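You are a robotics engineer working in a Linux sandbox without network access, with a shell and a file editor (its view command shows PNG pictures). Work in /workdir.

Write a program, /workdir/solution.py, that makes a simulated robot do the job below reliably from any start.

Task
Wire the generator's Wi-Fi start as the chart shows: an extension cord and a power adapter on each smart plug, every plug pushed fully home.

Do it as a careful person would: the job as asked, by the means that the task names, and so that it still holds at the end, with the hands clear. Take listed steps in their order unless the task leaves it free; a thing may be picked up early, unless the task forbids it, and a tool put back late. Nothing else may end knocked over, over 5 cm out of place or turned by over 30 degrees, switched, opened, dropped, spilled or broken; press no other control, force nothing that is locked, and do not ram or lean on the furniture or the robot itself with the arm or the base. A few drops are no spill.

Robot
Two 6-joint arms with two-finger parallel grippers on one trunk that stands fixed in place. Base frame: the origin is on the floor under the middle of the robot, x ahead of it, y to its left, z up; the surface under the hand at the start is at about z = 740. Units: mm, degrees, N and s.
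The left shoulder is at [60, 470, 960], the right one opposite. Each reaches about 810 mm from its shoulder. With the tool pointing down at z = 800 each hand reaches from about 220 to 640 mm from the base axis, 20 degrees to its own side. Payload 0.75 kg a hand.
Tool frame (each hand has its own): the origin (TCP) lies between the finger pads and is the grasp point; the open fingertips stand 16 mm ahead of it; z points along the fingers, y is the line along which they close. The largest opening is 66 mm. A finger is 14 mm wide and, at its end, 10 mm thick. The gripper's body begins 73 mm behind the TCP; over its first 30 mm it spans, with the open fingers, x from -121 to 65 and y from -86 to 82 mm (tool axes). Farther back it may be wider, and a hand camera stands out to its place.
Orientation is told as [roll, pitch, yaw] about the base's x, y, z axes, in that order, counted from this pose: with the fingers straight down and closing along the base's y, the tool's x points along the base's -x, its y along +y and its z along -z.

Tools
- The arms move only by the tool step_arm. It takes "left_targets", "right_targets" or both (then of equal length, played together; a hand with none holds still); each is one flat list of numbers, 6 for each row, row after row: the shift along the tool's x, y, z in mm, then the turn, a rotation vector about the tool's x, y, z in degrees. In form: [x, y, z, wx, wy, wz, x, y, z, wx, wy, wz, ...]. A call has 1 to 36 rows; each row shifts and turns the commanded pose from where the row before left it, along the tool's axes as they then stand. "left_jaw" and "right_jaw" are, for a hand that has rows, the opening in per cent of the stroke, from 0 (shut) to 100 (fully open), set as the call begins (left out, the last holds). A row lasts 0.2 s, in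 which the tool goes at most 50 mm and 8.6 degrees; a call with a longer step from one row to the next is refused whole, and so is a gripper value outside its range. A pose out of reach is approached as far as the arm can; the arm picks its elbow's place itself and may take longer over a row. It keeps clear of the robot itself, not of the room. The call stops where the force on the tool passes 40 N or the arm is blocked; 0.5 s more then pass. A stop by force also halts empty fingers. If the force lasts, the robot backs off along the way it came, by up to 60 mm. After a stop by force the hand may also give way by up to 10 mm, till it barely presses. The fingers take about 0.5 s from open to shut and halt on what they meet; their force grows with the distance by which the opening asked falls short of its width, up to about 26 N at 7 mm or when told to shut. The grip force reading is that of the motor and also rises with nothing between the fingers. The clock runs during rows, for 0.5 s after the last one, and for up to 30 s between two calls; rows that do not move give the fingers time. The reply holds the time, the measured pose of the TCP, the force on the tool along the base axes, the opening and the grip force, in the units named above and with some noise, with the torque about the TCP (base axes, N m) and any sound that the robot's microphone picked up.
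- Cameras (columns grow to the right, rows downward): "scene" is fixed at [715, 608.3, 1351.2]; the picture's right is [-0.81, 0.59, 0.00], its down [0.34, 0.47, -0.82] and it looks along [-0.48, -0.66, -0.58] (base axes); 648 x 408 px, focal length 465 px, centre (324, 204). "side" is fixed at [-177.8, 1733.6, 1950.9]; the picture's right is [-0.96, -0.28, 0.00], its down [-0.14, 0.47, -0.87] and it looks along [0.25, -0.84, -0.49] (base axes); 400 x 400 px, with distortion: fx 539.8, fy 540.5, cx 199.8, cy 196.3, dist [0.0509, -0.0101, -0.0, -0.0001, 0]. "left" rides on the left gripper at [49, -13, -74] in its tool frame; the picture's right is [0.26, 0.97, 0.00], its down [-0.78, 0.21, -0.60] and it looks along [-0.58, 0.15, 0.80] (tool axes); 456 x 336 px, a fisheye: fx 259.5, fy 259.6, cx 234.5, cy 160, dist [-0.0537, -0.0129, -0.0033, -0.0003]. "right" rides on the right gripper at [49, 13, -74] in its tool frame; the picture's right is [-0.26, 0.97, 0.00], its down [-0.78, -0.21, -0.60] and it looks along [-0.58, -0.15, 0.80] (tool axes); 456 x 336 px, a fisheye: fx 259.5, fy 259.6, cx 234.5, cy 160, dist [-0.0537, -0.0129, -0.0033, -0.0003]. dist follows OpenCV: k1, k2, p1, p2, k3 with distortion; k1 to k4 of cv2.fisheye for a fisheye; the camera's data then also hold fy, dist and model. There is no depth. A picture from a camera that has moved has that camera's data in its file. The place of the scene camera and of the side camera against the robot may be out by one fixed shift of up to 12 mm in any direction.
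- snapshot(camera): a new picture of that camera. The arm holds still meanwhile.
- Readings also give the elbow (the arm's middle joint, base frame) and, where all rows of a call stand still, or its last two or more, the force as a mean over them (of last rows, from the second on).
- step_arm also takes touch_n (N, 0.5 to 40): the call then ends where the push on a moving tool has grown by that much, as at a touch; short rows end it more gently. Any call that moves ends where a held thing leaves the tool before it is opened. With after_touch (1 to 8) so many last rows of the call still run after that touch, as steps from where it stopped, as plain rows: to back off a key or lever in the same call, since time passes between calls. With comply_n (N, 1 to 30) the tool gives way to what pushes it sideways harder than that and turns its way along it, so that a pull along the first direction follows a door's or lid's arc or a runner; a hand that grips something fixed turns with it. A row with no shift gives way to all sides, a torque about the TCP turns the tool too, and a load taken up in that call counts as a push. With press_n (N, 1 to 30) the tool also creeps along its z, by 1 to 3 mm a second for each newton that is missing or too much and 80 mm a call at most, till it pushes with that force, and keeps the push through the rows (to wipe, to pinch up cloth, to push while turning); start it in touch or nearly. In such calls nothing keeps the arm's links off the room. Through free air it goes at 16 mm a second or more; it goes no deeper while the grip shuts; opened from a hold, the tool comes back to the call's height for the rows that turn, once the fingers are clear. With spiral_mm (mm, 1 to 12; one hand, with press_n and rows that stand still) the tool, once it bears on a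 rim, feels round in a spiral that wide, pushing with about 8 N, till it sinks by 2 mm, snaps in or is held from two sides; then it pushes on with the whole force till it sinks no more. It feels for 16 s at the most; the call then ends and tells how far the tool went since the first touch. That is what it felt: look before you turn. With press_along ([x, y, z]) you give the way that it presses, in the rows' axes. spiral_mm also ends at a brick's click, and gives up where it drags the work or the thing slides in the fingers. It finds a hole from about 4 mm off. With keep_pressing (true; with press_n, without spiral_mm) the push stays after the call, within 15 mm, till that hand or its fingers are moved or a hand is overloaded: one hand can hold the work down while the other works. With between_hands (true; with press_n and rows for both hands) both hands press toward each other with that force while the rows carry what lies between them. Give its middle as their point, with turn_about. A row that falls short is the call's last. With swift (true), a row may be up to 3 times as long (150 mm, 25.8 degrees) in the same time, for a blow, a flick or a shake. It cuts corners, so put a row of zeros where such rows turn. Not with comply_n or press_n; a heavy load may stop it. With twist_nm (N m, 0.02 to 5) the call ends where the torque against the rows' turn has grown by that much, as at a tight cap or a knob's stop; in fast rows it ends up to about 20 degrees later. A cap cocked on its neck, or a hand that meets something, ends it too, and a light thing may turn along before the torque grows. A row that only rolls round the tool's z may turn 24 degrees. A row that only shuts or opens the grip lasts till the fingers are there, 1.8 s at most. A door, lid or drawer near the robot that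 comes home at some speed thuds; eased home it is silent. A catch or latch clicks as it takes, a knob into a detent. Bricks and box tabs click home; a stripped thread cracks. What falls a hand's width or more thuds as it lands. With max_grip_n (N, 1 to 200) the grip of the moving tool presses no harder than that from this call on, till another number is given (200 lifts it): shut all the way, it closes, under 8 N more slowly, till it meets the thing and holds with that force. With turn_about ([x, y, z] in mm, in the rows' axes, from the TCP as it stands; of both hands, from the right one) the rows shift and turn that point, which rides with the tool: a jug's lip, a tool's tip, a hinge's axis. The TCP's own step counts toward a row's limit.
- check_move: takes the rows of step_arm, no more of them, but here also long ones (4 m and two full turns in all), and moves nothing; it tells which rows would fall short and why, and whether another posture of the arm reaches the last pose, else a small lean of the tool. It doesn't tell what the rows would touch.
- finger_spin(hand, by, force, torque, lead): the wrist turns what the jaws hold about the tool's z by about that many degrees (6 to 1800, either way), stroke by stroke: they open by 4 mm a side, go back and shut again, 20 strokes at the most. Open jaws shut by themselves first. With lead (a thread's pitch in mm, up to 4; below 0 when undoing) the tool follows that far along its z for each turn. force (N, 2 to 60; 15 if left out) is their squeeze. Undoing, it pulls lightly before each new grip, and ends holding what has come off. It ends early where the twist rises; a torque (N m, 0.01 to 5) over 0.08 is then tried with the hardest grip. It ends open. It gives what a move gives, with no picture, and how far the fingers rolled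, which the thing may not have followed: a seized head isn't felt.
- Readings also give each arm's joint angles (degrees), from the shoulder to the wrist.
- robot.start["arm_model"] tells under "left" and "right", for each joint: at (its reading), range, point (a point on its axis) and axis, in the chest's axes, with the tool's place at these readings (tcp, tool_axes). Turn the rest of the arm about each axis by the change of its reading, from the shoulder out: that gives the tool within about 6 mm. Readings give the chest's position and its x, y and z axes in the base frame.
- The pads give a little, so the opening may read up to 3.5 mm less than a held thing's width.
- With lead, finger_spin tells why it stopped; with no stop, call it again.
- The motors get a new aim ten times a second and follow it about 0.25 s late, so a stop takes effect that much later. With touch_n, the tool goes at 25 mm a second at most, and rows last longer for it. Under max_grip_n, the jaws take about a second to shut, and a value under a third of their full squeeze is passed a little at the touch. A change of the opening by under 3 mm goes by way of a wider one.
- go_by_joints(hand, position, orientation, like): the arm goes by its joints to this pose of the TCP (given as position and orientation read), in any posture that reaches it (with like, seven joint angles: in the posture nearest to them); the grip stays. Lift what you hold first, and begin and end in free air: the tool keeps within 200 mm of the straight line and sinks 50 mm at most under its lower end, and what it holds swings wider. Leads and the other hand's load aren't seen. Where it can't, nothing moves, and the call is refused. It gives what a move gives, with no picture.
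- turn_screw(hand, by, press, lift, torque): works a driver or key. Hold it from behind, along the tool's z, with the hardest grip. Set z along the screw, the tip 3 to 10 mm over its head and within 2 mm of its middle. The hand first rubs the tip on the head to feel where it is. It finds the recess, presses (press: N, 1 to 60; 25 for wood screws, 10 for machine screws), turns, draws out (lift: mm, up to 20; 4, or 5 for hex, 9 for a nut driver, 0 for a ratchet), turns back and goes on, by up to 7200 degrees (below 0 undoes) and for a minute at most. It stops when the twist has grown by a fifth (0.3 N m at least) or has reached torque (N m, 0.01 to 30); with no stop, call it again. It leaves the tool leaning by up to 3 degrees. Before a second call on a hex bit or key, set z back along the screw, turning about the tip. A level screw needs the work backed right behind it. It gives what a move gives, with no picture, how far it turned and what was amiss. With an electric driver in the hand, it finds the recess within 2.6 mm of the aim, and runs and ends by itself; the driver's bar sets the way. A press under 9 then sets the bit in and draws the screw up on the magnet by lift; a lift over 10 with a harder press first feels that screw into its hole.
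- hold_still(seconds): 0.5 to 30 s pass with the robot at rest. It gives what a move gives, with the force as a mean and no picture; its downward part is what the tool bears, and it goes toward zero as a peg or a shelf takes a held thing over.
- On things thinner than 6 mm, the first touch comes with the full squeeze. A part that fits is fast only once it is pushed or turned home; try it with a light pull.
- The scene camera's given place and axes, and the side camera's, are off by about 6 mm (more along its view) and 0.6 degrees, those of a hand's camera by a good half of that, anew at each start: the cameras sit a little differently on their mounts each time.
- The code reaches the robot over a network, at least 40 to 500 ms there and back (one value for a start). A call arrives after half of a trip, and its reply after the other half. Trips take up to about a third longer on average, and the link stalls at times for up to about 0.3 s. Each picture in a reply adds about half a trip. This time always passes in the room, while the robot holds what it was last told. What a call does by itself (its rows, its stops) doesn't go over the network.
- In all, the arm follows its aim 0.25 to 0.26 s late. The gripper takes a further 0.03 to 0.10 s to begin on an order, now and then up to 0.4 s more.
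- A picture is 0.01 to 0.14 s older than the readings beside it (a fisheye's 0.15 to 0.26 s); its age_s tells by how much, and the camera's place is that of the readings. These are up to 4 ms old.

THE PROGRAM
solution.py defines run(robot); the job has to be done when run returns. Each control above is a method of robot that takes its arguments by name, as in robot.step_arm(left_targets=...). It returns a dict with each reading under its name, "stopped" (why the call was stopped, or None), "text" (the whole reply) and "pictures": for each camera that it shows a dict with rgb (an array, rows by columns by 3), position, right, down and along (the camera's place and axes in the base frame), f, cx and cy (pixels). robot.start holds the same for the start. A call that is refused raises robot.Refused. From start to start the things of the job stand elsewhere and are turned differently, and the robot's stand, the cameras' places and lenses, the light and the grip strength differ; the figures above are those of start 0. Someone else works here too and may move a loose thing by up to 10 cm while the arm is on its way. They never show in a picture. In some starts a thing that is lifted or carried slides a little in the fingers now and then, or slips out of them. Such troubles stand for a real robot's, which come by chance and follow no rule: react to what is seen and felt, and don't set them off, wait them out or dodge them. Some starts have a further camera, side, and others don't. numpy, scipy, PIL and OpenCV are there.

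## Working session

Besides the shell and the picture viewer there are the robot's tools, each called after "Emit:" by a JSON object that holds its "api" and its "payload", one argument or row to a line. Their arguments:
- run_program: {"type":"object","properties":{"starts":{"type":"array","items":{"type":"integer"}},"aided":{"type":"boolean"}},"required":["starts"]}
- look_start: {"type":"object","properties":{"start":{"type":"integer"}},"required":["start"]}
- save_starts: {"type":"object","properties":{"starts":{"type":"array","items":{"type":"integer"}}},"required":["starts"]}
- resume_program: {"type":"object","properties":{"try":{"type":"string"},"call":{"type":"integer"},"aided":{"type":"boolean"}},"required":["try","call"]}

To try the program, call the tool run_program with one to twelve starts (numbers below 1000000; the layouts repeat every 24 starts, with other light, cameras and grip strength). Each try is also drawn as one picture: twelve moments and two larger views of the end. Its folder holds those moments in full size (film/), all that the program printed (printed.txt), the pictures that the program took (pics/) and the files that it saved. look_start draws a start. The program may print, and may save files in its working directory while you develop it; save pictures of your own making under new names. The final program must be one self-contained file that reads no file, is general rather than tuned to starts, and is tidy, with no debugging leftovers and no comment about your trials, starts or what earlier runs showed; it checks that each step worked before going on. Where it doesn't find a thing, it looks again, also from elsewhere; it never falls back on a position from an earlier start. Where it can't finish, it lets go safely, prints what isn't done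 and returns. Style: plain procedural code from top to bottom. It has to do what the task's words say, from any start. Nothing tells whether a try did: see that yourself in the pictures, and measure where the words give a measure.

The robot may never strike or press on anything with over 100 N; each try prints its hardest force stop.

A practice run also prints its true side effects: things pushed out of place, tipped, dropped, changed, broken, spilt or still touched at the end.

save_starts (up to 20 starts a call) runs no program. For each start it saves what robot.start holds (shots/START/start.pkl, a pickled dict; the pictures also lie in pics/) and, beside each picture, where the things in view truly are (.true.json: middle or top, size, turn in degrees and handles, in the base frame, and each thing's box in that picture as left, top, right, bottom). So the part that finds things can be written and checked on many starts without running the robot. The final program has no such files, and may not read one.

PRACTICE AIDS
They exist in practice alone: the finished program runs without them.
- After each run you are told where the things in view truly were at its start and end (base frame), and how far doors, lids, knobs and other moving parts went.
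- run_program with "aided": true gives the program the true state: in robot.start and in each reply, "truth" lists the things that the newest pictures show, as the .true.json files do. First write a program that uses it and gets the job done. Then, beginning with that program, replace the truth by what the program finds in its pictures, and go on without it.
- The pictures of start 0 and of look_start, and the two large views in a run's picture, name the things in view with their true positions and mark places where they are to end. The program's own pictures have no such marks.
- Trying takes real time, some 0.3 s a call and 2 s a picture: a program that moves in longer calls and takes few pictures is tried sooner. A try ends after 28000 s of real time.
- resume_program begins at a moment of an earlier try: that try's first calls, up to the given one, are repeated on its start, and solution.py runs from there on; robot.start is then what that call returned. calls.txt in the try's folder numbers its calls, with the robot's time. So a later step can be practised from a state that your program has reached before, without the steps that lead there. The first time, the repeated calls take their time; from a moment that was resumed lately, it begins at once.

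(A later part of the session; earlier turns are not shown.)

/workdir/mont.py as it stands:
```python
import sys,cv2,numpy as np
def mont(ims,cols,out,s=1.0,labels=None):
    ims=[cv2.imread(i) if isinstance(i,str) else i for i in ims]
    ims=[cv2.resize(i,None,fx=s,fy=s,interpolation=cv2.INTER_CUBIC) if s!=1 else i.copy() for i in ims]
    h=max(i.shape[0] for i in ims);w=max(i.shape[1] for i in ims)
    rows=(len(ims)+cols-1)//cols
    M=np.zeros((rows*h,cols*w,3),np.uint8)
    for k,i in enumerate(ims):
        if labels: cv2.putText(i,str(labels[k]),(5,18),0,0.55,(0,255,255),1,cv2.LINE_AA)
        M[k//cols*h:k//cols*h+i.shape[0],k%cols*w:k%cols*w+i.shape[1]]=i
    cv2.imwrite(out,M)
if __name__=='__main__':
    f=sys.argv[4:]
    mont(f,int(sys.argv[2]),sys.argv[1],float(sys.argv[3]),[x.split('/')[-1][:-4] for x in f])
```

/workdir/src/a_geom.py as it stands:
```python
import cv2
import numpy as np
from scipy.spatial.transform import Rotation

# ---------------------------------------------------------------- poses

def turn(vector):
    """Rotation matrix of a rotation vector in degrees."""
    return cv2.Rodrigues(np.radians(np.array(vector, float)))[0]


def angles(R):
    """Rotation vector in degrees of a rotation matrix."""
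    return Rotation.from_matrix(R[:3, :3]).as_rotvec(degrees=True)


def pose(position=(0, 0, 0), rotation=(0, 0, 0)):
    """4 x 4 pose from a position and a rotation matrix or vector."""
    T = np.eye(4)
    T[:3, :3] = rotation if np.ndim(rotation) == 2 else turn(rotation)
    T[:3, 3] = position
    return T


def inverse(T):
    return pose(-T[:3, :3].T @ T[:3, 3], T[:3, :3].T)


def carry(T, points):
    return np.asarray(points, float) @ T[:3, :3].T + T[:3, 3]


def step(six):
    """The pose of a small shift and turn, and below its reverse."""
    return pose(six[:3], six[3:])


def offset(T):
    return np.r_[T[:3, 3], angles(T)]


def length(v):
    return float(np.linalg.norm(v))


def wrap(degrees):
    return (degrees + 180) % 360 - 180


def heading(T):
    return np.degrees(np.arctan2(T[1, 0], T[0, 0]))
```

```bash
cd /workdir && cat src/c_vision.py
```

```text
# ---------------------------------------------------------------- pictures

# Mixes of red, green and blue that are higher inside a material than around it.
MIXES = {'orange': (.6, 0, -.6), 'red': (.8, -.8, 0), 'green': (-.6, 1.2, -.6), 'moss': (-.3, .9, -1.1),
         'black': (-.15, -.15, -.5), 'white': (1.2, 0, -.6), 'bright': (.5, .5, 0), 'hole': (-.4, -.4, 0)}
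BENCH_COLOUR = np.array([.8, 1., 1.21])


def develop(picture):
    """A picture with its colours scaled to those of the bench, and its lens."""
    rgb = np.asarray(picture['rgb'], np.float32)
    r, g, b = cv2.split(rgb + 6)
    bench = (b > 1.25 * r) & (g > 1.08 * r) & (b > 1.03 * g) & (g > 50)
    level = np.median(rgb[bench], axis=0) if bench.mean() > .02 else BENCH_COLOUR * 130
    gain = BENCH_COLOUR / level
    if level[2] > 235:
        gain[:] = gain[1]
    return {'rgb': rgb * gain.astype(np.float32), 'maps': {},
            'f': np.array([picture['f'], picture['fy']]), 'centre': np.array([picture['cx'], picture['cy']]),
            'dist': np.array(picture['dist'], float), 'blank': cv2.dilate(blank_corners(rgb), np.ones((9, 9)))}


def blank_corners(rgb):
    """Where the picture ends: its rim and the corners outside the lens's circle."""
    rows, cols = np.indices(rgb.shape[:2])
    outside = np.hypot(rows - rgb.shape[0] / 2, cols - rgb.shape[1] / 2) > 246
    outside[[0, -1]] = outside[:, [0, -1]] = True
    return outside.astype(np.uint8)


def mix_map(view, mix, blur=.6):
    if (mix, blur) not in view['maps']:
        view['maps'][mix, blur] = cv2.GaussianBlur(view['rgb'] @ np.float32(MIXES[mix]), (0, 0), blur)
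    return view['maps'][mix, blur]


def sample(image, pixels):
    flat = np.float32(pixels).reshape(-1, 2)
    count = len(flat)
    flat = np.resize(flat, (count // 256 + 1, 256, 2))
    values = cv2.remap(image, flat, None, cv2.INTER_LINEAR, borderMode=cv2.BORDER_REPLICATE)
    return values.reshape(-1, *image.shape[2:])[:count].reshape(*pixels.shape[:-1], *image.shape[2:])


def project(view, points):
    """Pixels of points given in the camera's axes."""
    across = np.hypot(points[..., 0], points[..., 1]) + 1e-9
    angle = np.minimum(np.arctan2(across, points[..., 2]), 1.45)
    bent = angle * np.polyval(np.r_[view['dist'][::-1], 1], angle ** 2)
    return points[..., :2] * (bent / across)[..., None] * view['f'] + view['centre']


def rays(view, pixels):
    flat = (np.asarray(pixels, float) - view['centre']) / view['f']
    bent = np.hypot(flat[..., 0], flat[..., 1]) + 1e-9
    angle = bent
    for _ in range(8):
        angle = np.minimum(bent / np.polyval(np.r_[view['dist'][::-1], 1], angle ** 2), 1.45)
    return np.concatenate([flat * (np.sin(angle) / bent)[..., None], np.cos(angle)[..., None]], -1)


def in_picture(view, pixels):
    return sample(view['blank'], pixels) == 0


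# ---------------------------------------------------------------- fitting shapes to pictures

def rim(points):
    """Indices of the corners on the outline of a convex solid, and the planes through the lens that bound it."""
    flat = points[:, :2] / np.maximum(points[:, 2:], .1 * np.hypot(points[:, :1], points[:, 1:2]) + 1e-3)
    corners = cv2.convexHull(np.float32(flat), returnPoints=False)[:, 0]
    lines = np.c_[flat[corners], np.ones(len(corners))]
    planes = np.cross(lines, np.roll(lines, -1, 0))
    return corners, planes / (np.linalg.norm(planes, axis=1, keepdims=True) + 1e-12)


def covers(shape, T):
    """What a shape at T in the camera's axes hides."""
    solids = [carry(T, solid) for solid, _ in shape['solids']]
    return [rim(points)[1] for points in solids if points[:, 2].max() > 5]


def hidden(points, covering, margin):
    """Which points lie in the picture within the given outlines, widened by a margin in radians."""
    directions = points / np.linalg.norm(points, axis=-1, keepdims=True)
    result = np.zeros(points.shape[:-1], bool)
    for planes in covering:
        result |= (directions @ planes.T).min(-1) > -margin
    return result


def outline(view, shape, T, covering=(), spacing=3.):
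    """Points on the visible edges of a shape at T: in its own axes, in pixels, with the outward normal."""
    solids = [(solid, mix, *rim(carry(T, solid))) for solid, mix in shape['solids']]
    eye = inverse(T)[:3, 3]
    loops = [(solid[corners], mix, [s[3] for s in solids if s[0] is not solid])
             for solid, mix, corners, _ in solids if mix]
    for mark, mix in shape['marks']:
        facing = np.cross(mark, np.roll(mark, -1, 0)).sum(0)
        sight = eye - mark.mean(0)
        if facing @ sight > .25 * length(facing) * length(sight):
            loops.append((mark[::-1], mix, []))
    found = []
    for number, (loop, mix, others) in enumerate(loops):
        sides = np.roll(loop, -1, 0) - loop
        pixels = project(view, carry(T, loop))
        run = np.r_[0, np.cumsum(np.linalg.norm(np.roll(pixels, -1, 0) - pixels, axis=1) + 1e-6)]
        count = int(np.clip(run[-1] / spacing, 6, 300))
        place = np.interp((np.arange(count) + .5) * run[-1] / count, run, np.arange(len(run)))
        side = place.astype(int)
        points = loop[side] + sides[side] * (place - side)[:, None]
        seen = carry(T, points)
        pixels = project(view, seen)
        along = project(view, carry(T, points + sides[side] * 1e-3)) - pixels
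        normals = along[:, ::-1] * [1, -1] / (np.linalg.norm(along, axis=1, keepdims=True) + 1e-12)
        own = ~hidden(seen, others, .004)
        shown = in_picture(view, pixels) & ~hidden(seen, covering, .012) & (seen[:, 2] > 10)
        found.append((points[own], pixels[own], normals[own], np.full(own.sum(), mix), shown[own],
                      np.full(own.sum(), number)))
    points, pixels, normals, mixes, shown, numbers = (np.concatenate(part) for part in zip(*found))
    return {'points': points[shown], 'pixels': pixels[shown], 'normals': normals[shown], 'mixes': mixes[shown],
            'loops': numbers[shown], 'share': shown.mean()}


def find_edges(view, edge, reach):
    """For each outline point, how far outward the picture's edge lies, and how clear it is (0 to 1)."""
    shifts = np.arange(-2 * reach - 1.5, 2 * reach + 1.6, .5)
    lines = edge['pixels'][:, None] + edge['normals'][:, None] * shifts[:, None]
    profile = np.zeros(lines.shape[:2], np.float32)
    for mix in set(edge['mixes']):
        chosen = edge['mixes'] == mix
        profile[chosen] = sample(mix_map(view, mix), lines[chosen])
    drop = profile[:, :-3] - profile[:, 3:]
    shifts = (shifts[:-3] + shifts[3:]) / 2
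    before, middle, after = drop[:, :-2], drop[:, 1:-1], drop[:, 2:]
    merit = np.where((middle >= before) & (middle > after), np.clip(middle, 0, .3), 0)
    best = np.argmax(merit * np.exp(-.5 * (shifts[1:-1] / reach) ** 2), axis=1)
    row = np.arange(len(best))
    a, b, c = before[row, best], middle[row, best], after[row, best]
    fine = np.clip(.25 * (c - a) / np.maximum(2 * b - a - c, 1e-6), -.25, .25)
    return shifts[1:-1][best] + fine, np.clip((merit[row, best] - .02) / .1, 0, 1)


def edge_equations(view, shape, T, covering, reach):
    """Normal equations for a step of the shape in its own axes, and how well its outline matches."""
    edge = outline(view, shape, T, covering)
    if len(edge['points']) < 8:
        return np.zeros((6, 6)), np.zeros(6), 0., 0.
    miss, clear = find_edges(view, edge, reach)
    seen = carry(T, edge['points'])
    slope = np.stack([np.sum((project(view, seen + .01 * T[:3, i]) - edge['pixels']) * edge['normals'], 1)
                      for i in range(3)], 1) / .01
    J = np.c_[slope, np.radians(np.cross(edge['points'], slope))]
    weight = clear / (1 + (miss / (.6 * reach)) ** 2) ** 2 / (.7 + .35 * reach) ** 2
    match = np.mean(clear * np.exp(-.5 * miss ** 2))
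    return (J.T * weight) @ J, (J.T * weight) @ miss, match, edge['share']


def fit(view, shape, T, spread, covering=(), prior=None, reaches=(5, 4, 3, 2, 1.5, 1, 1)):
    """Refines a shape's pose in the camera's axes. The prior pose holds within the spread (mm, degrees)."""
    prior = T if prior is None else prior
    stiffness = np.diag(1 / np.square(np.array(spread, float)))
    for reach in reaches:
        H, g, match, share = edge_equations(view, shape, T, covering, reach)
        T = T @ step(np.linalg.solve(H + stiffness, g + stiffness @ offset(inverse(T) @ prior)))
    return {'T': T, 'match': match, 'share': share, 'H': H}


def search(view, shape, poses, radius, covering=(), keep=4):
    """The best matches among the given poses, each shifted across the picture by up to radius pixels."""
    stride = 2 if radius < 40 else 3
    grid = np.arange(-(radius // stride), radius // stride + 1, dtype=int) * stride
    shifts = np.stack(np.meshgrid(grid, grid), -1).reshape(-1, 2)
    shifts = shifts[np.hypot(*shifts.T) <= radius]
    pad = int(radius) + 2
    width = view['blank'].shape[1] + 2 * pad
    slopes, results = {}, []
    for T in poses:
        edge = outline(view, shape, T, covering, spacing=5.)
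        if len(edge['points']) < 8:
            continue
        index = (np.round(edge['pixels']).astype(int) + pad) @ [1, width]
        total = 0
        for mix in set(edge['mixes']):
            if mix not in slopes:
                smooth = mix_map(view, mix, 1.5)
                slopes[mix] = [np.pad(np.gradient(smooth, axis=axis) * (view['blank'] == 0), pad).ravel()
                               for axis in (1, 0)]
            chosen = edge['mixes'] == mix
            where = index[chosen, None] + shifts @ [1, width]
            dx, dy = slopes[mix][0][where], slopes[mix][1][where]
            nx, ny = np.float32(edge['normals'][chosen].T[..., None])
            drop = -(dx * nx + dy * ny) - .7 * np.abs(dx * ny - dy * nx)
            total = total + np.clip(drop / .05, 0, 1).sum(0)
        best = np.argmax(total)
        middle = carry(T, edge['points'].mean(0))
        moved = rays(view, project(view, middle) + shifts[best]) * length(middle)
        results.append((total[best] / (len(index) + 8), pose(moved - middle) @ T))
    return [T for _, T in sorted(results, key=lambda result: -result[0])[:keep]]



def adjoint(T):
    """Turns a small step taken before T into the same step taken after it."""
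    R = T[:3, :3].T
    return np.block([[R, R @ np.radians(np.cross(T[:3, 3], np.eye(3)))], [np.zeros((3, 3)), R]])


def fit_pair(views, shapes, poses, priors, spreads, coverings, reaches=(4, 3, 2, 1.5, 1, 1)):
    """Fits two shapes in one or two views. The poses are the second shape in the first one's axes, the first shape
    in the first view and, with two views, the second shape in the second view."""
    stiffness = np.diag(1 / np.square(np.ravel(spreads).astype(float)))
    for reach in reaches:
        H = stiffness.copy()
        g = stiffness @ np.concatenate([offset(inverse(T) @ prior) for T, prior in zip(poses, priors)])
        matches = []
        for k, view in enumerate(views):
            across = inverse(poses[0]) if k else poses[0]
            own, other = np.zeros((2, 6, len(H)))
            own[:, 6 * k + 6:6 * k + 12] = np.eye(6)
            other[:, 6 * k + 6:6 * k + 12] = adjoint(across)
            other[:, :6] = -adjoint(across) if k else np.eye(6)
            sightings = [(shapes[k], poses[k + 1], own), (shapes[1 - k], poses[k + 1] @ across, other)]
            for (shape, T, J), beside in zip(sightings, sightings[::-1]):
                h, pull, match, _ = edge_equations(view, shape, T, coverings[k] + covers(*beside[:2]), reach)
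                H += J.T @ h @ J
                g += J.T @ pull
                matches.append(match)
        poses = [T @ step(change) for T, change in zip(poses, np.linalg.solve(H, g).reshape(-1, 6))]
    return poses, matches, np.sqrt(np.diag(np.linalg.inv(H)))[:6]
```

```bash
cd /workdir && cat dev_arm.py dev0.py dev1.py show.py
```

```text
# ---------------------------------------------------------------- the arms

SIDE = {'left': 1., 'right': -1.}
LOWEST = np.array([-172, -100, -85, -172, 12, -172.])
HIGHEST = np.array([172, 68, 85, 172, 122, 172.])
WRIST_TO_TOOL = np.array([[0., 0, 1], [0, 1, 0], [-1, 0, 0]])
LINKS = [(2, (0, 0, 0)), (1, (60, 0, 300)), (1, (0, 0, 0)), (0, (300, 0, 0)), (1, (0, 0, 0)), (0, (200, 0, 0))]
FRICTION = np.array([.16, 1.0, .35, .1, .17, .1])
SAG = np.array([.05, -.7, .2, 0, -.1, 0])
ROBOT = {}
HANDS = {hand: {} for hand in SIDE}


def tool(position, yaw, tilt):
    R = turn((0, 0, yaw)) @ turn((0, tilt, 0)) @ np.diag([-1., 1, -1])
    return pose(position, R)


def forward(hand, joints):
    T = pose((60, 470 * SIDE[hand], 960))
    for (axis, link), angle in zip(LINKS, joints):
        T = T @ pose(rotation=np.eye(3)[axis] * angle) @ pose(link)
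    return T @ pose(rotation=WRIST_TO_TOOL)


def solve(hand, T):
    wrist = T[:3, 3] - 200 * T[:3, 2] - (60, 470 * SIDE[hand], 960)
    upper, bend = np.hypot(60, 300), np.arctan2(60, 300)
    span = length(wrist)
    shoulder = np.arccos(np.clip((upper ** 2 + span ** 2 - 300 ** 2) / (2 * upper * span), -1, 1))
    elbow = np.arccos(np.clip((upper ** 2 + 300 ** 2 - span ** 2) / (2 * upper * 300), -1, 1))
    rise = np.arctan2(wrist[2], length(wrist[:2]))
    q = np.degrees([np.arctan2(wrist[1], wrist[0]), np.pi / 2 - rise - shoulder - bend, np.pi / 2 - elbow + bend])
    forearm = turn((0, 0, q[0])) @ turn((0, q[1] + q[2], 0))
    return np.r_[q, Rotation.from_matrix(forearm.T @ T[:3, :3] @ WRIST_TO_TOOL.T).as_euler('XYX', degrees=True)]


def slack(hand, T):
    q = solve(hand, T)
    return min((q - LOWEST).min(), (HIGHEST - q).min())


def reading(hand):
    reply = ROBOT['reply']
    R = Rotation.from_euler('xyz', reply[hand + '_orientation'], degrees=True).as_matrix()
    return pose(reply[hand + '_position'], R @ np.diag([-1., 1, -1]))


def begin(robot):
    ROBOT.update(robot=robot, reply=robot.start)
    for hand in SIDE:
        HANDS[hand].update(aim=reading(hand), lead=np.array([SAG - FRICTION, SAG + FRICTION]))


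def play(paths, **options):
    count = max(map(len, paths.values()))
    for first in range(0, count, 36):
        arguments = dict(options)
        for hand, path in paths.items():
            aims = (path + path[-1:] * count)[first:min(first + 36, count)]
            rows = [offset(inverse(a) @ b) for a, b in zip([HANDS[hand]['aim']] + aims, aims)]
            arguments[hand + '_targets'] = np.ravel(rows).tolist()
            HANDS[hand]['aim'] = aims[-1]
        reply = ROBOT['reply'] = ROBOT['robot'].step_arm(**arguments)
        ROBOT.setdefault('calls', []).append(({h: (HANDS[h]['aim'], reading(h)) for h in SIDE}, {k: v for k, v in reply.items() if k not in ('pictures', 'truth')}))
        extra = [l for l in reply['text'].split('\n') if not l.startswith(('time', 'left_', 'right_', 'chest', 'left joints', 'right joints', 'truth', 'stops so far'))]
        if extra: print('   TEXT', extra)
        if reply['stopped'] or 'out of reach' in reply['text']:
            for hand in paths:
                HANDS[hand]['aim'] = reading(hand)
            return False
    return True


def between(hand, start, end, mm=35, degrees=7.5, straight=False):
    qa, qb = solve(hand, start), solve(hand, end)
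    change = offset(inverse(start) @ end)
    for count in range(1, 400):
        parts = np.linspace(0, 1, count + 1)
        path = [start @ step(change * t) if straight else forward(hand, qa + (qb - qa) * t) for t in parts]
        rows = np.array([offset(inverse(a) @ b) for a, b in zip(path, path[1:])])
        if np.linalg.norm(rows[:, :3], axis=1).max() < mm and np.linalg.norm(rows[:, 3:], axis=1).max() < degrees:
            break
    floor = min(start[2, 3], end[2, 3])
    return [pose((0, 0, max(0, floor - T[2, 3]))) @ T for T in path[1:]]


def led(hand, start, end):
    q = solve(hand, end)
    change = q - solve(hand, start)
    low, high = HANDS[hand]['lead']
    return forward(hand, q + (low + high) / 2 + (high - low) / 2 * np.clip(change / .04, -1, 1))


def move(hand, T, mm=35, degrees=7.5, straight=False, rest=1, **options):
    start = reading(hand)
    path = between(hand, HANDS[hand]['aim'], led(hand, start, T), mm, degrees, straight)
    done = play({hand: path + path[-1:] * rest}, **options)
    q = solve(hand, reading(hand))
    change = q - solve(hand, start)
    lead = solve(hand, HANDS[hand]['aim']) - q
    ROBOT.setdefault('log', []).append((hand, solve(hand, start), solve(hand, T), q, lead))
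    return done


def settle(hand, T, within=1., tries=4, **options):
    for _ in range(tries):
        before = reading(hand)
        if not move(hand, T, straight=True, mm=15, **options):
            return False
        q = solve(hand, reading(hand))
        change = q - solve(hand, before)
        lead = solve(hand, HANDS[hand]['aim']) - q
        expected = np.where(change > 0, *HANDS[hand]['lead'][::-1])
        HANDS[hand]['lead'] += np.where(np.abs(change) > .1, .5 * np.clip(lead - expected, -1, 1), 0) * [1, 1, 1, .5, .5, .5]
        if length(reading(hand)[:3, 3] - T[:3, 3]) < within:
            break
    return True


def grip(hand, opening, rows=4, **options):
    return play({hand: [HANDS[hand]['aim']] * rows}, **{hand + '_jaw': float(np.clip(opening / .662, 0, 100))}, **options)


def jacobian(hand, q):
    """Shift (m) and turn of the TCP in base axes for each joint's turn."""
    T = pose((60, 470 * SIDE[hand], 960))
    points, axes = [], []
    for (axis, link), angle in zip(LINKS, q):
        points.append(T[:3, 3])
        axes.append(T[:3, axis])
        T = T @ pose(rotation=np.eye(3)[axis] * angle) @ pose(link)
    return np.c_[np.cross(axes, T[:3, 3] - points) / 1000, axes].T
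import pickle, time
np.set_printoptions(precision=2, suppress=True, linewidth=170)
MOUNT={'left':pose([48.55,-12.87,-73.9],[-31.147,-23.986,72.427]),'right':pose([48.55,12.87,-73.9],[-25.684,-33.359,100.793])}
LOG=[]
def snap(c,tag=''):
    r=ROBOT['robot'].snapshot(camera=c)
    LOG.append(dict(tag=tag,cam=c,pic=r['pictures'][c],read={k:v for k,v in ROBOT['reply'].items() if k!='pictures'},truth=r.get('truth')))
    return r['pictures'][c]
def save():
    pickle.dump(LOG,open('log.pkl','wb')); pickle.dump(ROBOT.get('log'),open('moves.pkl','wb'))
    pickle.dump(ROBOT.get('calls'),open('calls.pkl','wb'))

def campose(pic):
    u,_,vt=np.linalg.svd(np.array([pic['right'],pic['down'],pic['along']]).T)
    return pose(pic['position'],u@vt)

def calibrate(hand, pic):
    view=develop(pic); F=fingers(66.2)
    cov=()
    T0=inverse(MOUNT[hand])
    T=search(view,F,[T0],25,cov)[0]
    r=fit(view,F,T,[4,4,4,.3,.3,.3],cov,prior=T0)
    HANDS[hand]['mount']=inverse(r['T'])
    print('mount',hand,offset(inverse(MOUNT[hand])@HANDS[hand]['mount']),r['match'])

def look(hand,tag=''):
    pic=snap(hand,tag); view=develop(pic)
    view['tool']=reading(hand); view['mount']=HANDS[hand]['mount']; view['camera']=view['tool']@view['mount']
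    view['cover']=covers(fingers(ROBOT['reply'][hand+'_opening']),inverse(view['mount']))
    LOG[-1]['mount']=view['mount']; LOG[-1]['fits']=[]
    return view

def locate(view,kind,guess,radius=30,yaws=(0,),spread=(20,20,20,6,6,20),cover=()):
    S=SHAPES[kind]; T0=inverse(view['camera'])@guess; cov=list(view['cover'])+list(cover)
    C=search(view,S,[T0@pose(rotation=(0,0,y)) for y in yaws],radius,cov,keep=2) if radius else [T0]
    R=[fit(view,S,T,spread,cov,prior=T0) for T in C] or [dict(T=T0,match=0,share=0)]
    r=max(R,key=lambda r:r['match'])
    LOG[-1]['fits'].append((kind,r['T'],cov))
    r['W']=view['camera']@r['T']; r['in']=view['mount']@r['T']
    if ROBOT.get('loud'): print('  fit',kind,'m %.2f sh %.2f'%(r['match'],r['share']),'d',offset(inverse(guess)@r['W']))
    return r

REST={'cord':750.5,'smart':755.5,'adapter':755.,'barrel':746.4}
def truth_pose(t):
    n=t['name']; c=np.array(t['centre'],float)
    if 'smart' in n: return pose(c,(0,0,t['yaw']-90))@pose((10.9,-5.1,0))
    d=10.5 if 'barrel' in n else 15.8 if 'adapter' in n else 25.8 if 'socket' in n else 18.2
    return pose(c,(0,0,t['yaw']+90))@pose((d,0,0))
def truth(name,k=0):
    return truth_pose([t for t in ROBOT['robot'].start['truth'] if t['name']==name][k])
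def grasp_pose(x,y,height,tilt=35,clear=1.5):
    c,s=np.cos(np.radians(tilt)),np.sin(np.radians(tilt))
    zc=17-(height-clear-4.9*s)/c
    return tool((x,y,0),180,tilt)@pose((-3,0,-zc))
def level(W):
    return pose(W[:3,3],(0,0,heading(W)))
def lift(T,dz): return pose((0,0,dz))@T
def F(h): 
    r=ROBOT['reply']; return np.array(r[h+'_force']),np.array(r[h+'_torque']),r[h+'_opening'],r[h+'_finger_force']
def pick(h,kind,W,G,opening=66):
    T=level(W)@G
    move(h,lift(T,120),**{h+'_jaw':opening/.662}); move(h,lift(T,60),straight=True)
    for dz in (60,25,12):
        if dz<60: settle(h,lift(T,dz),2,2)
        v=look(h,kind); r=locate(v,kind,W,50 if dz==60 else 12,(-10,0,10)); W=r['W']
        T=W@G
    settle(h,T,1,3); print('at',offset(inverse(T)@reading(h)),F(h))
    v=look(h,kind); locate(v,kind,W,0)
    grip(h,0,6); print('shut',F(h))
    move(h,lift(T,60),straight=True,mm=15); print('up',F(h))
    v=look(h,kind); r=locate(v,kind,v['tool']@inverse(G),15,spread=(5,5,5,8,8,8))
    return r['in']

def both(kinds,I,tag=''):
    """joint fit of two held parts in both cameras; returns the right part in the left part's axes"""
    V={h:look(h,tag) for h in SIDE}; out={}
    for k,h in enumerate(SIDE):
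        o='right' if h=='left' else 'left'; v=V[h]; LOG.append(LOG.pop(-2))
        r=locate(v,kinds[h],v['tool']@I[h],6,spread=(3,3,3,5,5,5)); I[h]=r['in']; out[h]=[r]
    for k,h in enumerate(SIDE):
        o='right' if h=='left' else 'left'; v=V[h]; LOG.append(LOG.pop(-2))
        cov=covers(SHAPES[kinds[h]],out[h][0]['T'])+covers(fingers(ROBOT['reply'][o+'_opening']),inverse(v['camera'])@V[o]['tool'])
        out[h].append(locate(v,kinds[o],V[o]['tool']@I[o],30,spread=(8,8,8,5,5,5),cover=cov))
    a=inverse(out['left'][0]['T'])@out['left'][1]['T']; b=inverse(out['right'][1]['T'])@out['right'][0]['T']
    f=pose(rotation=(0,0,180))
    print(tag,'L',offset(a@f),'R',offset(b@f),'read',offset(inverse(V['left']['tool']@I['left'])@V['right']['tool']@I['right']@f),[round(r['match'],2) for h in SIDE for r in out[h]])
    return a,b

STIFF=np.array([150,300,300,60,130,12.5])
FLIP=pose(rotation=(0,0,180))
def pair(K,I,E,tag=''):
    """E: correction such that X = inv(L@I) @ R@I @ E"""
    V={h:look(h,tag) for h in SIDE}
    X0=inverse(V['left']['tool']@I['left'])@V['right']['tool']@I['right']
    P=[X0@E]+[inverse(V[h]['mount'])@I[h] for h in SIDE]
    C=[V[h]['cover']+covers(fingers(ROBOT['reply'][o+'_opening']),Q@inverse(I[o])) for h,o,Q in(('left','right',P[1]@P[0]),('right','left',P[2]@inverse(P[0])))]
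    P,m,s=fit_pair([V[h] for h in SIDE],[SHAPES[K[h]] for h in SIDE],P,P,[[5,5,5,4,4,4]]+[[1,1,1,2,2,2]]*2,C,(8,6,4,3,2,1.5,1,1))
    for k,h in enumerate(SIDE): I[h]=V[h]['mount']@P[k+1]
    LOG[-2]['fits']=[(K['left'],P[1],C[0]),(K['right'],P[1]@P[0],C[0])]; LOG[-1]['fits']=[(K['right'],P[2],C[1]),(K['left'],P[2]@inverse(P[0]),C[1])]
    X0=inverse(V['left']['tool']@I['left'])@V['right']['tool']@I['right']
    E=inverse(X0)@P[0]
    print(tag,'X',offset(P[0]@FLIP),'E',offset(E)[:3],'m %.2f'%min(m),'F',F('right')[0])
    return P[0],E
def loaded(h,T,point,force,way=None):
    """aim that holds the tool at T while it pushes with force (base axes) at point"""
    q=solve(h,T); J=jacobian(h,q); low,high=HANDS[h]['lead']
    s=0 if way is None else np.clip((solve(h,pose(way)@T)-q)/.03,-1,1)
    return forward(h,q+(low+high)/2+(high-low)/2*s+np.degrees(J.T@np.r_[force,np.cross(point-T[:3,3],force)/1000]/STIFF))
def glide(aims,mm=3,deg=1.5,rest=2,**kw):
    P={h:between(h,HANDS[h]['aim'],T,mm,deg,True) for h,T in aims.items()}; n=max(map(len,P.values()))
    P={h:[HANDS[h]['aim']@step(offset(inverse(HANDS[h]['aim'])@T)*min(1,(k+1)/n)) for k in range(n+rest)] for h,T in aims.items()}
    return play(P,**kw)

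def run_up(h,T,way,trim):
    q=solve(h,T); dq=solve(h,pose(way)@T)-q; s=np.sign(dq); back=s*np.maximum(np.abs(dq)*6,.3)
    a=forward(h,q+SAG+trim-back-s*FRICTION)
    P=between(h,HANDS[h]['aim'],a,12,3,True)+[a]+[forward(h,q+SAG+trim+s*FRICTION-back*t) for t in (1,.75,.5,.3,.15,0,0)]
    play({h:P}); return solve(h,reading(h))-q
def brace(h):
    return loaded(h,reading(h),np.zeros(3),np.zeros(3))
def joined(*parts):
    return {'solids':[(carry(T,v),m) for S,T in parts for v,m in S['solids']],'marks':[(carry(T,v),m) for S,T in parts for v,m in S['marks']]}
def bare(S): return {'solids':[s for s in S['solids'] if len(s[0])>4],'marks':S['marks']}
def mate(K,I,E,gap=15.2):
    glide({'left':brace('left')})
    at=lambda g,y=0,z=0:reading('left')@I['left']@pose((g,y,z))@FLIP@inverse(E)@inverse(I['right'])
    now=lambda:offset(inverse(reading('left')@I['left'])@reading('right')@I['right']@E@FLIP)
    move('right',at(28),straight=True,mm=20); X,E=pair(K,I,E,'a')
    trim=np.zeros(6)
    for k in range(10):
        way=-(reading('left')@I['left'])[:3,0]
        trim-=(.9 if k==0 else .6)*run_up('right',at(18.5 if k==0 else 16.7),way,trim)
        X,E=pair(K,I,E,'run'); n=now()
        if length(n[1:3])<1.1:
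            d=at(11.5)[:3,3]-reading('right')[:3,3]
            A=HANDS['right']['aim']; play({'right':[pose(d*t)@A for t in (.2,.4,.6,.8,1,1)]}); print('   in?',now(),F('right')[0])
            if now()[0]<13.8: break
    t0={h:reading(h) for h in SIDE}; W=reading('left')@I['left']; a=W[:3,0]
    for f in (6,12,15,18,21,24,27):
        TR=W@pose((now()[0]-1,0,0))@FLIP@inverse(E)@inverse(I['right'])
        glide({'left':loaded('left',t0['left'],W[:3,3],a*f),'right':loaded('right',TR,W[:3,3],-a*f,-a)},mm=2)
        print(f,now(),F('left')[0],F('right')[0])
        if 'snap' in ROBOT['reply']['text']: break
    glide({'left':brace('left'),'right':brace('right')}); X,E=pair(K,I,E,'end')
    return E
import sys,pickle
exec(open('src/a_geom.py').read()+open('src/b_shapes.py').read()+open('src/c_vision.py').read()+open('devviz.py').read())
from mont import mont
L=pickle.load(open(sys.argv[1]+'/log.pkl','rb')); idx=eval(sys.argv[2]) if len(sys.argv)>2 else range(len(L))
for l in L: SHAPES.update(l.get('shapes',{}))
s=float(sys.argv[3]) if len(sys.argv)>3 else 1.3
ims=[];lab=[]
for i in idx:
    l=L[i]
    if 'fits' in l: ims.append(draw(develop(l['pic']),[(SHAPES[k],T,c) for k,T,c in l['fits']],s))
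    else: ims.append(cv2.resize(np.ascontiguousarray(l['pic']['rgb'][...,::-1]),(int(456*s),int(336*s))))
    lab.append(f"{i} {l['cam']} {l['tag']}")
mont(ims,int(1830/(456*s)),'v/a.png',1,lab)
```

```bash
cd /workdir && cat devviz.py mont.py e16.py; ls runs; ls runs/021*; cat runs/021*/printed.txt | tail -40; cat shots/0/pics/*left*.true.json | head -c 3000
```

```text
def draw(view, items, s=2, box=None):
    im=np.clip(view['rgb'][...,::-1]*150,0,255)
    im=(255*(im/255)**.75).astype('uint8')
    im=cv2.resize(im,None,fx=s,fy=s,interpolation=cv2.INTER_CUBIC)
    allp=[]
    for it in items:
        shape,T=it[:2]; cov=it[2] if len(it)>2 else ()
        e=outline(view,shape,T,cov,spacing=2.5)
        if not len(e['pixels']): continue
        m,c=find_edges(view,e,1.)
        for p,mm,cc in zip(e['pixels'],m,c):
            col=(0,255,255) if cc>.3 and abs(mm)<1 else (255,0,255)
            cv2.circle(im,tuple(np.round(((p+.5)*s-.5)*16).astype(int)),12,col,-1,cv2.LINE_AA,4)
        allp.append(e['pixels'])
    if box:
        p=np.vstack(allp) if allp else np.array([[228,100.]]); c=((p.min(0)+p.max(0))/2*s).astype(int)
        im=np.pad(im,((box,box),(box,box),(0,0)))[c[1]+box//2:c[1]+box//2+box,c[0]+box//2:c[0]+box//2+box].copy()
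    return im
def campose(pic):
    R=np.array([pic['right'],pic['down'],pic['along']]).T
    u,_,vt=np.linalg.svd(R)
    return pose(pic['position'],u@vt)
def tcp(read,h):
    return pose(read[h+'_position'],Rotation.from_euler('xyz',read[h+'_orientation'],degrees=True).as_matrix()@np.diag([-1.,1,-1]))
import sys,cv2,numpy as np
def mont(ims,cols,out,s=1.0,labels=None):
    ims=[cv2.imread(i) if isinstance(i,str) else i for i in ims]
    ims=[cv2.resize(i,None,fx=s,fy=s,interpolation=cv2.INTER_CUBIC) if s!=1 else i.copy() for i in ims]
    h=max(i.shape[0] for i in ims);w=max(i.shape[1] for i in ims)
    rows=(len(ims)+cols-1)//cols
    M=np.zeros((rows*h,cols*w,3),np.uint8)
    for k,i in enumerate(ims):
        if labels: cv2.putText(i,str(labels[k]),(5,18),0,0.55,(0,255,255),1,cv2.LINE_AA)
        M[k//cols*h:k//cols*h+i.shape[0],k%cols*w:k%cols*w+i.shape[1]]=i
    cv2.imwrite(out,M)
if __name__=='__main__':
    f=sys.argv[4:]
    mont(f,int(sys.argv[2]),sys.argv[1],float(sys.argv[3]),[x.split('/')[-1][:-4] for x in f])
def run(robot):
    ROBOT.update(robot=robot,reply=robot.start); ROBOT['loud']=1
    H,I,E=pickle.load(open('/workdir/runs/020_start0/state.pkl','rb')); HANDS.update(H)
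    grip('right',66.2); T=reading('right'); move('right',T@pose((0,0,-50)),straight=True,mm=10)
    FAR=pose((37.1,0,0))
    SHAPES['os']=joined((SHAPES['orange socket'],inverse(FAR)),(bare(SHAPES['green smart plug']),inverse(FAR)@FLIP))
    I['left']=I['left']@FAR
    v=look('left'); I['left']=locate(v,'os',v['tool']@I['left'],0,spread=(1,1,1,5,5,5))['in']
    move('left',pose((0,120,0))@reading('left'),straight=True,mm=25)
    v=look('left'); I['left']=locate(v,'os',v['tool']@I['left'],0,spread=(1,1,1,5,5,5))['in']
    I['right']=pick('right','adapter',pose((427.7,-149.6,755),(0,0,106.8)),grasp_pose(-21,0,15),66.2)
    ROBOT['loud']=0
    M=pose((400,-15,815),(0,0,-90))
    move('right',M@pose((90,0,0))@FLIP@inverse(I['right'])); settle('left',M@inverse(I['left']),2,2)
    K={'left':'os','right':'adapter'}
    E=mate(K,I,E)
    LOG[-1]['shapes']=SHAPES
    save();pickle.dump((HANDS,I,E),open('state.pkl','wb'))
003_start0
004_start0
004_start1
005_start0
006_start0
007_start0
007_start1
007_start2
008_start0
008_start2
009_start0
010_start0
011_start0
012_start0
013_start0
014_start0
015_start0
016_start0
017_start1
018_start1
019_start1
019_start2
020_start0
021_start0
calls.pkl
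calls.txt
film
film.png
log.pkl
moves.pkl
pics
printed.txt
solution.py
state.pkl
  fit os m 0.92 sh 0.71 d [-0.23  0.18 -0.16  1.11 -0.26  0.16]
  fit os m 0.89 sh 0.71 d [ 0.   -0.01 -0.04 -0.04 -0.03  0.03]
  fit adapter m 0.95 sh 1.00 d [ 0.02 -5.67  2.8  -0.81 -1.01 -2.44]
  fit adapter m 0.96 sh 1.00 d [-1.58  0.49 -1.12  0.24  0.68  0.09]
  fit adapter m 0.95 sh 0.93 d [-0.44  0.23  0.08  0.06  0.11  0.02]
at [ 1.65  0.29 -0.01 -0.04  0.27 -0.23] (array([-1.7, -1.4,  8.5]), array([ 0.17, -0.16,  0.04]), 65.2, 0.1)
  fit adapter m 0.90 sh 0.83 d [ 0.02  0.11 -0.49 -0.31 -0.38 -0.16]
shut (array([-2.4, -1.4,  4.9]), array([ 0.02, -0.21, -0.1 ]), 55.5, 25.7)
up (array([ 4.1,  2. , -3.2]), array([ 0.04, -0.04,  0.  ]), 55.5, 26.1)
  fit adapter m 0.96 sh 0.76 d [-1.05 -0.06 -1.29 -0.15 -0.1   0.18]
a X [27.12 -0.69 -1.96 -0.32  1.85 -0.74] E [ 1.78  4.65 -3.59] m 0.00 F [-2.8 -2.   0.3]
run X [20.1   1.06 -3.83 -0.22  0.03 -0.38] E [ 1.25  4.13 -4.19] m 0.00 F [-3.  -3.  -0.8]
run X [16.38 -0.51 -0.75 -0.11 -0.68  0.13] E [ 1.06  4.12 -3.64] m 0.00 F [-4.  -2.   0.4]
   in? [14.11  0.05 -0.36  0.13 -0.88 -0.  ] [-3.3 -3.3 -0.4]
run X [16.61  0.53 -0.85  0.05 -0.67 -0.06] E [ 1.67  4.12 -4.47] m 0.00 F [-3.  -2.4 -0.1]
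   in? [13.15 -0.28 -1.45  0.12 -0.87 -0.21] [-3.2 -5.5  0.3]
6 [13.07  0.2  -1.26 -0.04 -0.97  0.07] [-1.9 10.1 -3.2] [ -3.2 -10.8   2.5]
12 [13.1  -0.11 -1.27  0.3  -0.57 -0.12] [-2.2 16.3 -1.8] [ -1.3 -16.7   0.8]
15 [12.79  0.17 -1.73  0.06 -0.56 -0.24] [ 0.  19.3 -1.6] [ -0.7 -18.8   2.4]
18 [11.66  0.5  -1.44  0.15 -0.36 -0.08] [-1.7 21.5 -3.2] [ -2.4 -20.4   2.8]
21 [ 4.75  0.72 -1.12 -0.09 -0.35  0.23] [-0.7 18.6 -1.2] [ -3.2 -19.9   1. ]
24 [-10.46   1.06   0.94   0.25   0.44   0.91] [-0.7 20.2 -3.2] [ -4.2 -22.4   2.7]
27 [-32.85   0.79  -0.11   0.02   0.94   0.98] [-1.9 19.9 -3.5] [ -4.4 -21.    1.8]
end X [-33.54   2.13  -0.21   1.12  -0.09   2.56] E [ 1.86  2.62 -4.02] m 0.00 F [ 0.  -1.6  0.6]
{"time_s": 0.0, "things": [{"name": "short orange extension cord", "centre": [344.0, 224.0, 749.0], "corners": [[271.0, 299.0, 751.0], [379.0, 101.0, 750.0], [435.0, 133.0, 751.0], [314.0, 323.0, 746.0]], "top_z": 753.0, "box": [249, 17, 413, 117]}, {"name": "short orange cord socket", "centre": [392.0, 80.0, 750.0], "size": [27.0, 21.0, 52.0], "yaw": -149.0, "tilt": 91, "foot_top_z": [739.0, 761.0], "box": [208, 57, 252, 82]}, {"name": "short orange cord plug", "centre": [452.0, 105.0, 751.0], "size": [27.0, 21.0, 68.0], "yaw": -149.0, "tilt": 89, "foot_top_z": [740.0, 762.0], "box": [213, 99, 262, 123]}, {"name": "short green extension cord", "centre": [305.0, 222.0, 748.0], "corners": [[268.0, 99.0, 750.0], [319.0, 96.0, 755.0], [339.0, 320.0, 746.0], [296.0, 328.0, 753.0]], "top_z": 755.0, "box": [257, -20, 412, 91]}, {"name": "short green cord socket", "centre": [265.0, 74.0, 750.0], "size": [27.0, 21.0, 52.0], "yaw": 175.0, "tilt": 90, "foot_top_z": [740.0, 761.0], "box": [229, -40, 275, -13]}, {"name": "short green cord plug", "centre": [314.0, 63.0, 753.0], "size":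 [27.0, 21.0, 68.0], "yaw": 172.0, "tilt": 86, "foot_top_z": [739.0, 766.0], "box": [205, -7, 262, 22]}, {"name": "adapter lead", "centre": [453.0, -323.0, 743.0], "corners": [[409.0, -441.0, 741.0], [454.0, -448.0, 741.0], [499.0, -165.0, 746.0], [441.0, -194.0, 755.0]], "top_z": 756.0, "box": [-27, 3, 81, 126]}, {"name": "power adapter", "centre": [432.0, -165.0, 755.0], "size": [56.0, 30.0, 63.0], "yaw": 17.0, "tilt": 90, "foot_top_z": [740.0, 770.0], "box": [44, 44, 88, 94]}, {"name": "barrel plug", "centre": [493.0, -144.0, 746.0], "size": [13.0, 13.0, 46.0], "yaw": 17.0, "tilt": 90, "foot_top_z": [740.0, 753.0]}, {"name": "adapter lead", "centre": [246.0, -427.0, 742.0], "corners": [[175.0, -532.0, 737.0], [217.0, -548.0, 742.0], [337.0, -299.0, 746.0], [274.0, -283.0, 755.0]], "top_z": 756.0, "box": [-9, -48, 57, 38]}, {"name": "power adapter", "centre": [286.0, -256.0, 755.0], "size": [56.0, 30.0, 63.0], "yaw": -24.0, "tilt": 90, "foot_top_z": [740.0, 770.0], "box": [9, -51, 73, 21]}, {"name": "barrel plug", "centre": [345.0, -279.0, 746.0], "size": [13.0, 13.0, 46.0], "yaw": -24.0, "tilt": 90, "foot_top_z": [740.0, 753.0], "box": [13, 2, 42, 35]}, {"name": "green taped smart plug", "centre": [419.0, -11.0, 755.0], "size": [62.0, 31.0, 52.0], "yaw": 168.0, "tilt": 90, "foot_top_z": [740.0, 771.0], "box": [131, 41, 180, 98]}, {"name": "red taped smart plug", "centre": [520.0, -49.0, 755.0], "size": [62.0, 31.0, 52.0], "yaw": -172.0, "tilt": 90, "foot_top_z": [740.0, 771.0], "box": [131, 129, 146, 152]}, {"name": "wiring chart", "centre": [710.0, -22.0, 873.0], "size": [420.0, 193.0, 265.0], "yaw": -95.0, "tilt": 0, "foot_top_z": [740.0, 1005.0], "box": [21, 166, 259, 354]}]}
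```

View /workdir/start0/pics/000_scene.png

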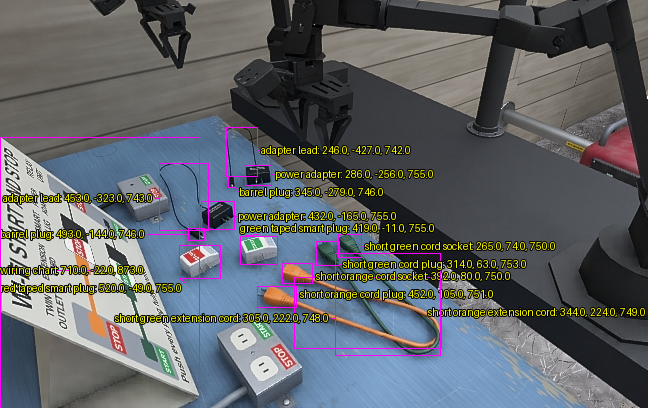

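```bash
cd /workdir && python3 -c "
import pickle
L=pickle.load(open('runs/021_start0/log.pkl','rb'))
print([(i,l['cam'],l['tag']) for i,l in enumerate(L)])"; python3 show.py runs/021_start0 "[6,7,8,11,12,13,14,15,16]" 1.3
```

```text
[(0, 'left', ''), (1, 'left', ''), (2, 'right', 'adapter'), (3, 'right', 'adapter'), (4, 'right', 'adapter'), (5, 'right', 'adapter'), (6, 'right', 'adapter'), (7, 'left', 'a'), (8, 'right', 'a'), (9, 'left', 'run'), (10, 'right', 'run'), (11, 'left', 'run'), (12, 'right', 'run'), (13, 'left', 'run'), (14, 'right', 'run'), (15, 'left', 'end'), (16, 'right', 'end')]
```

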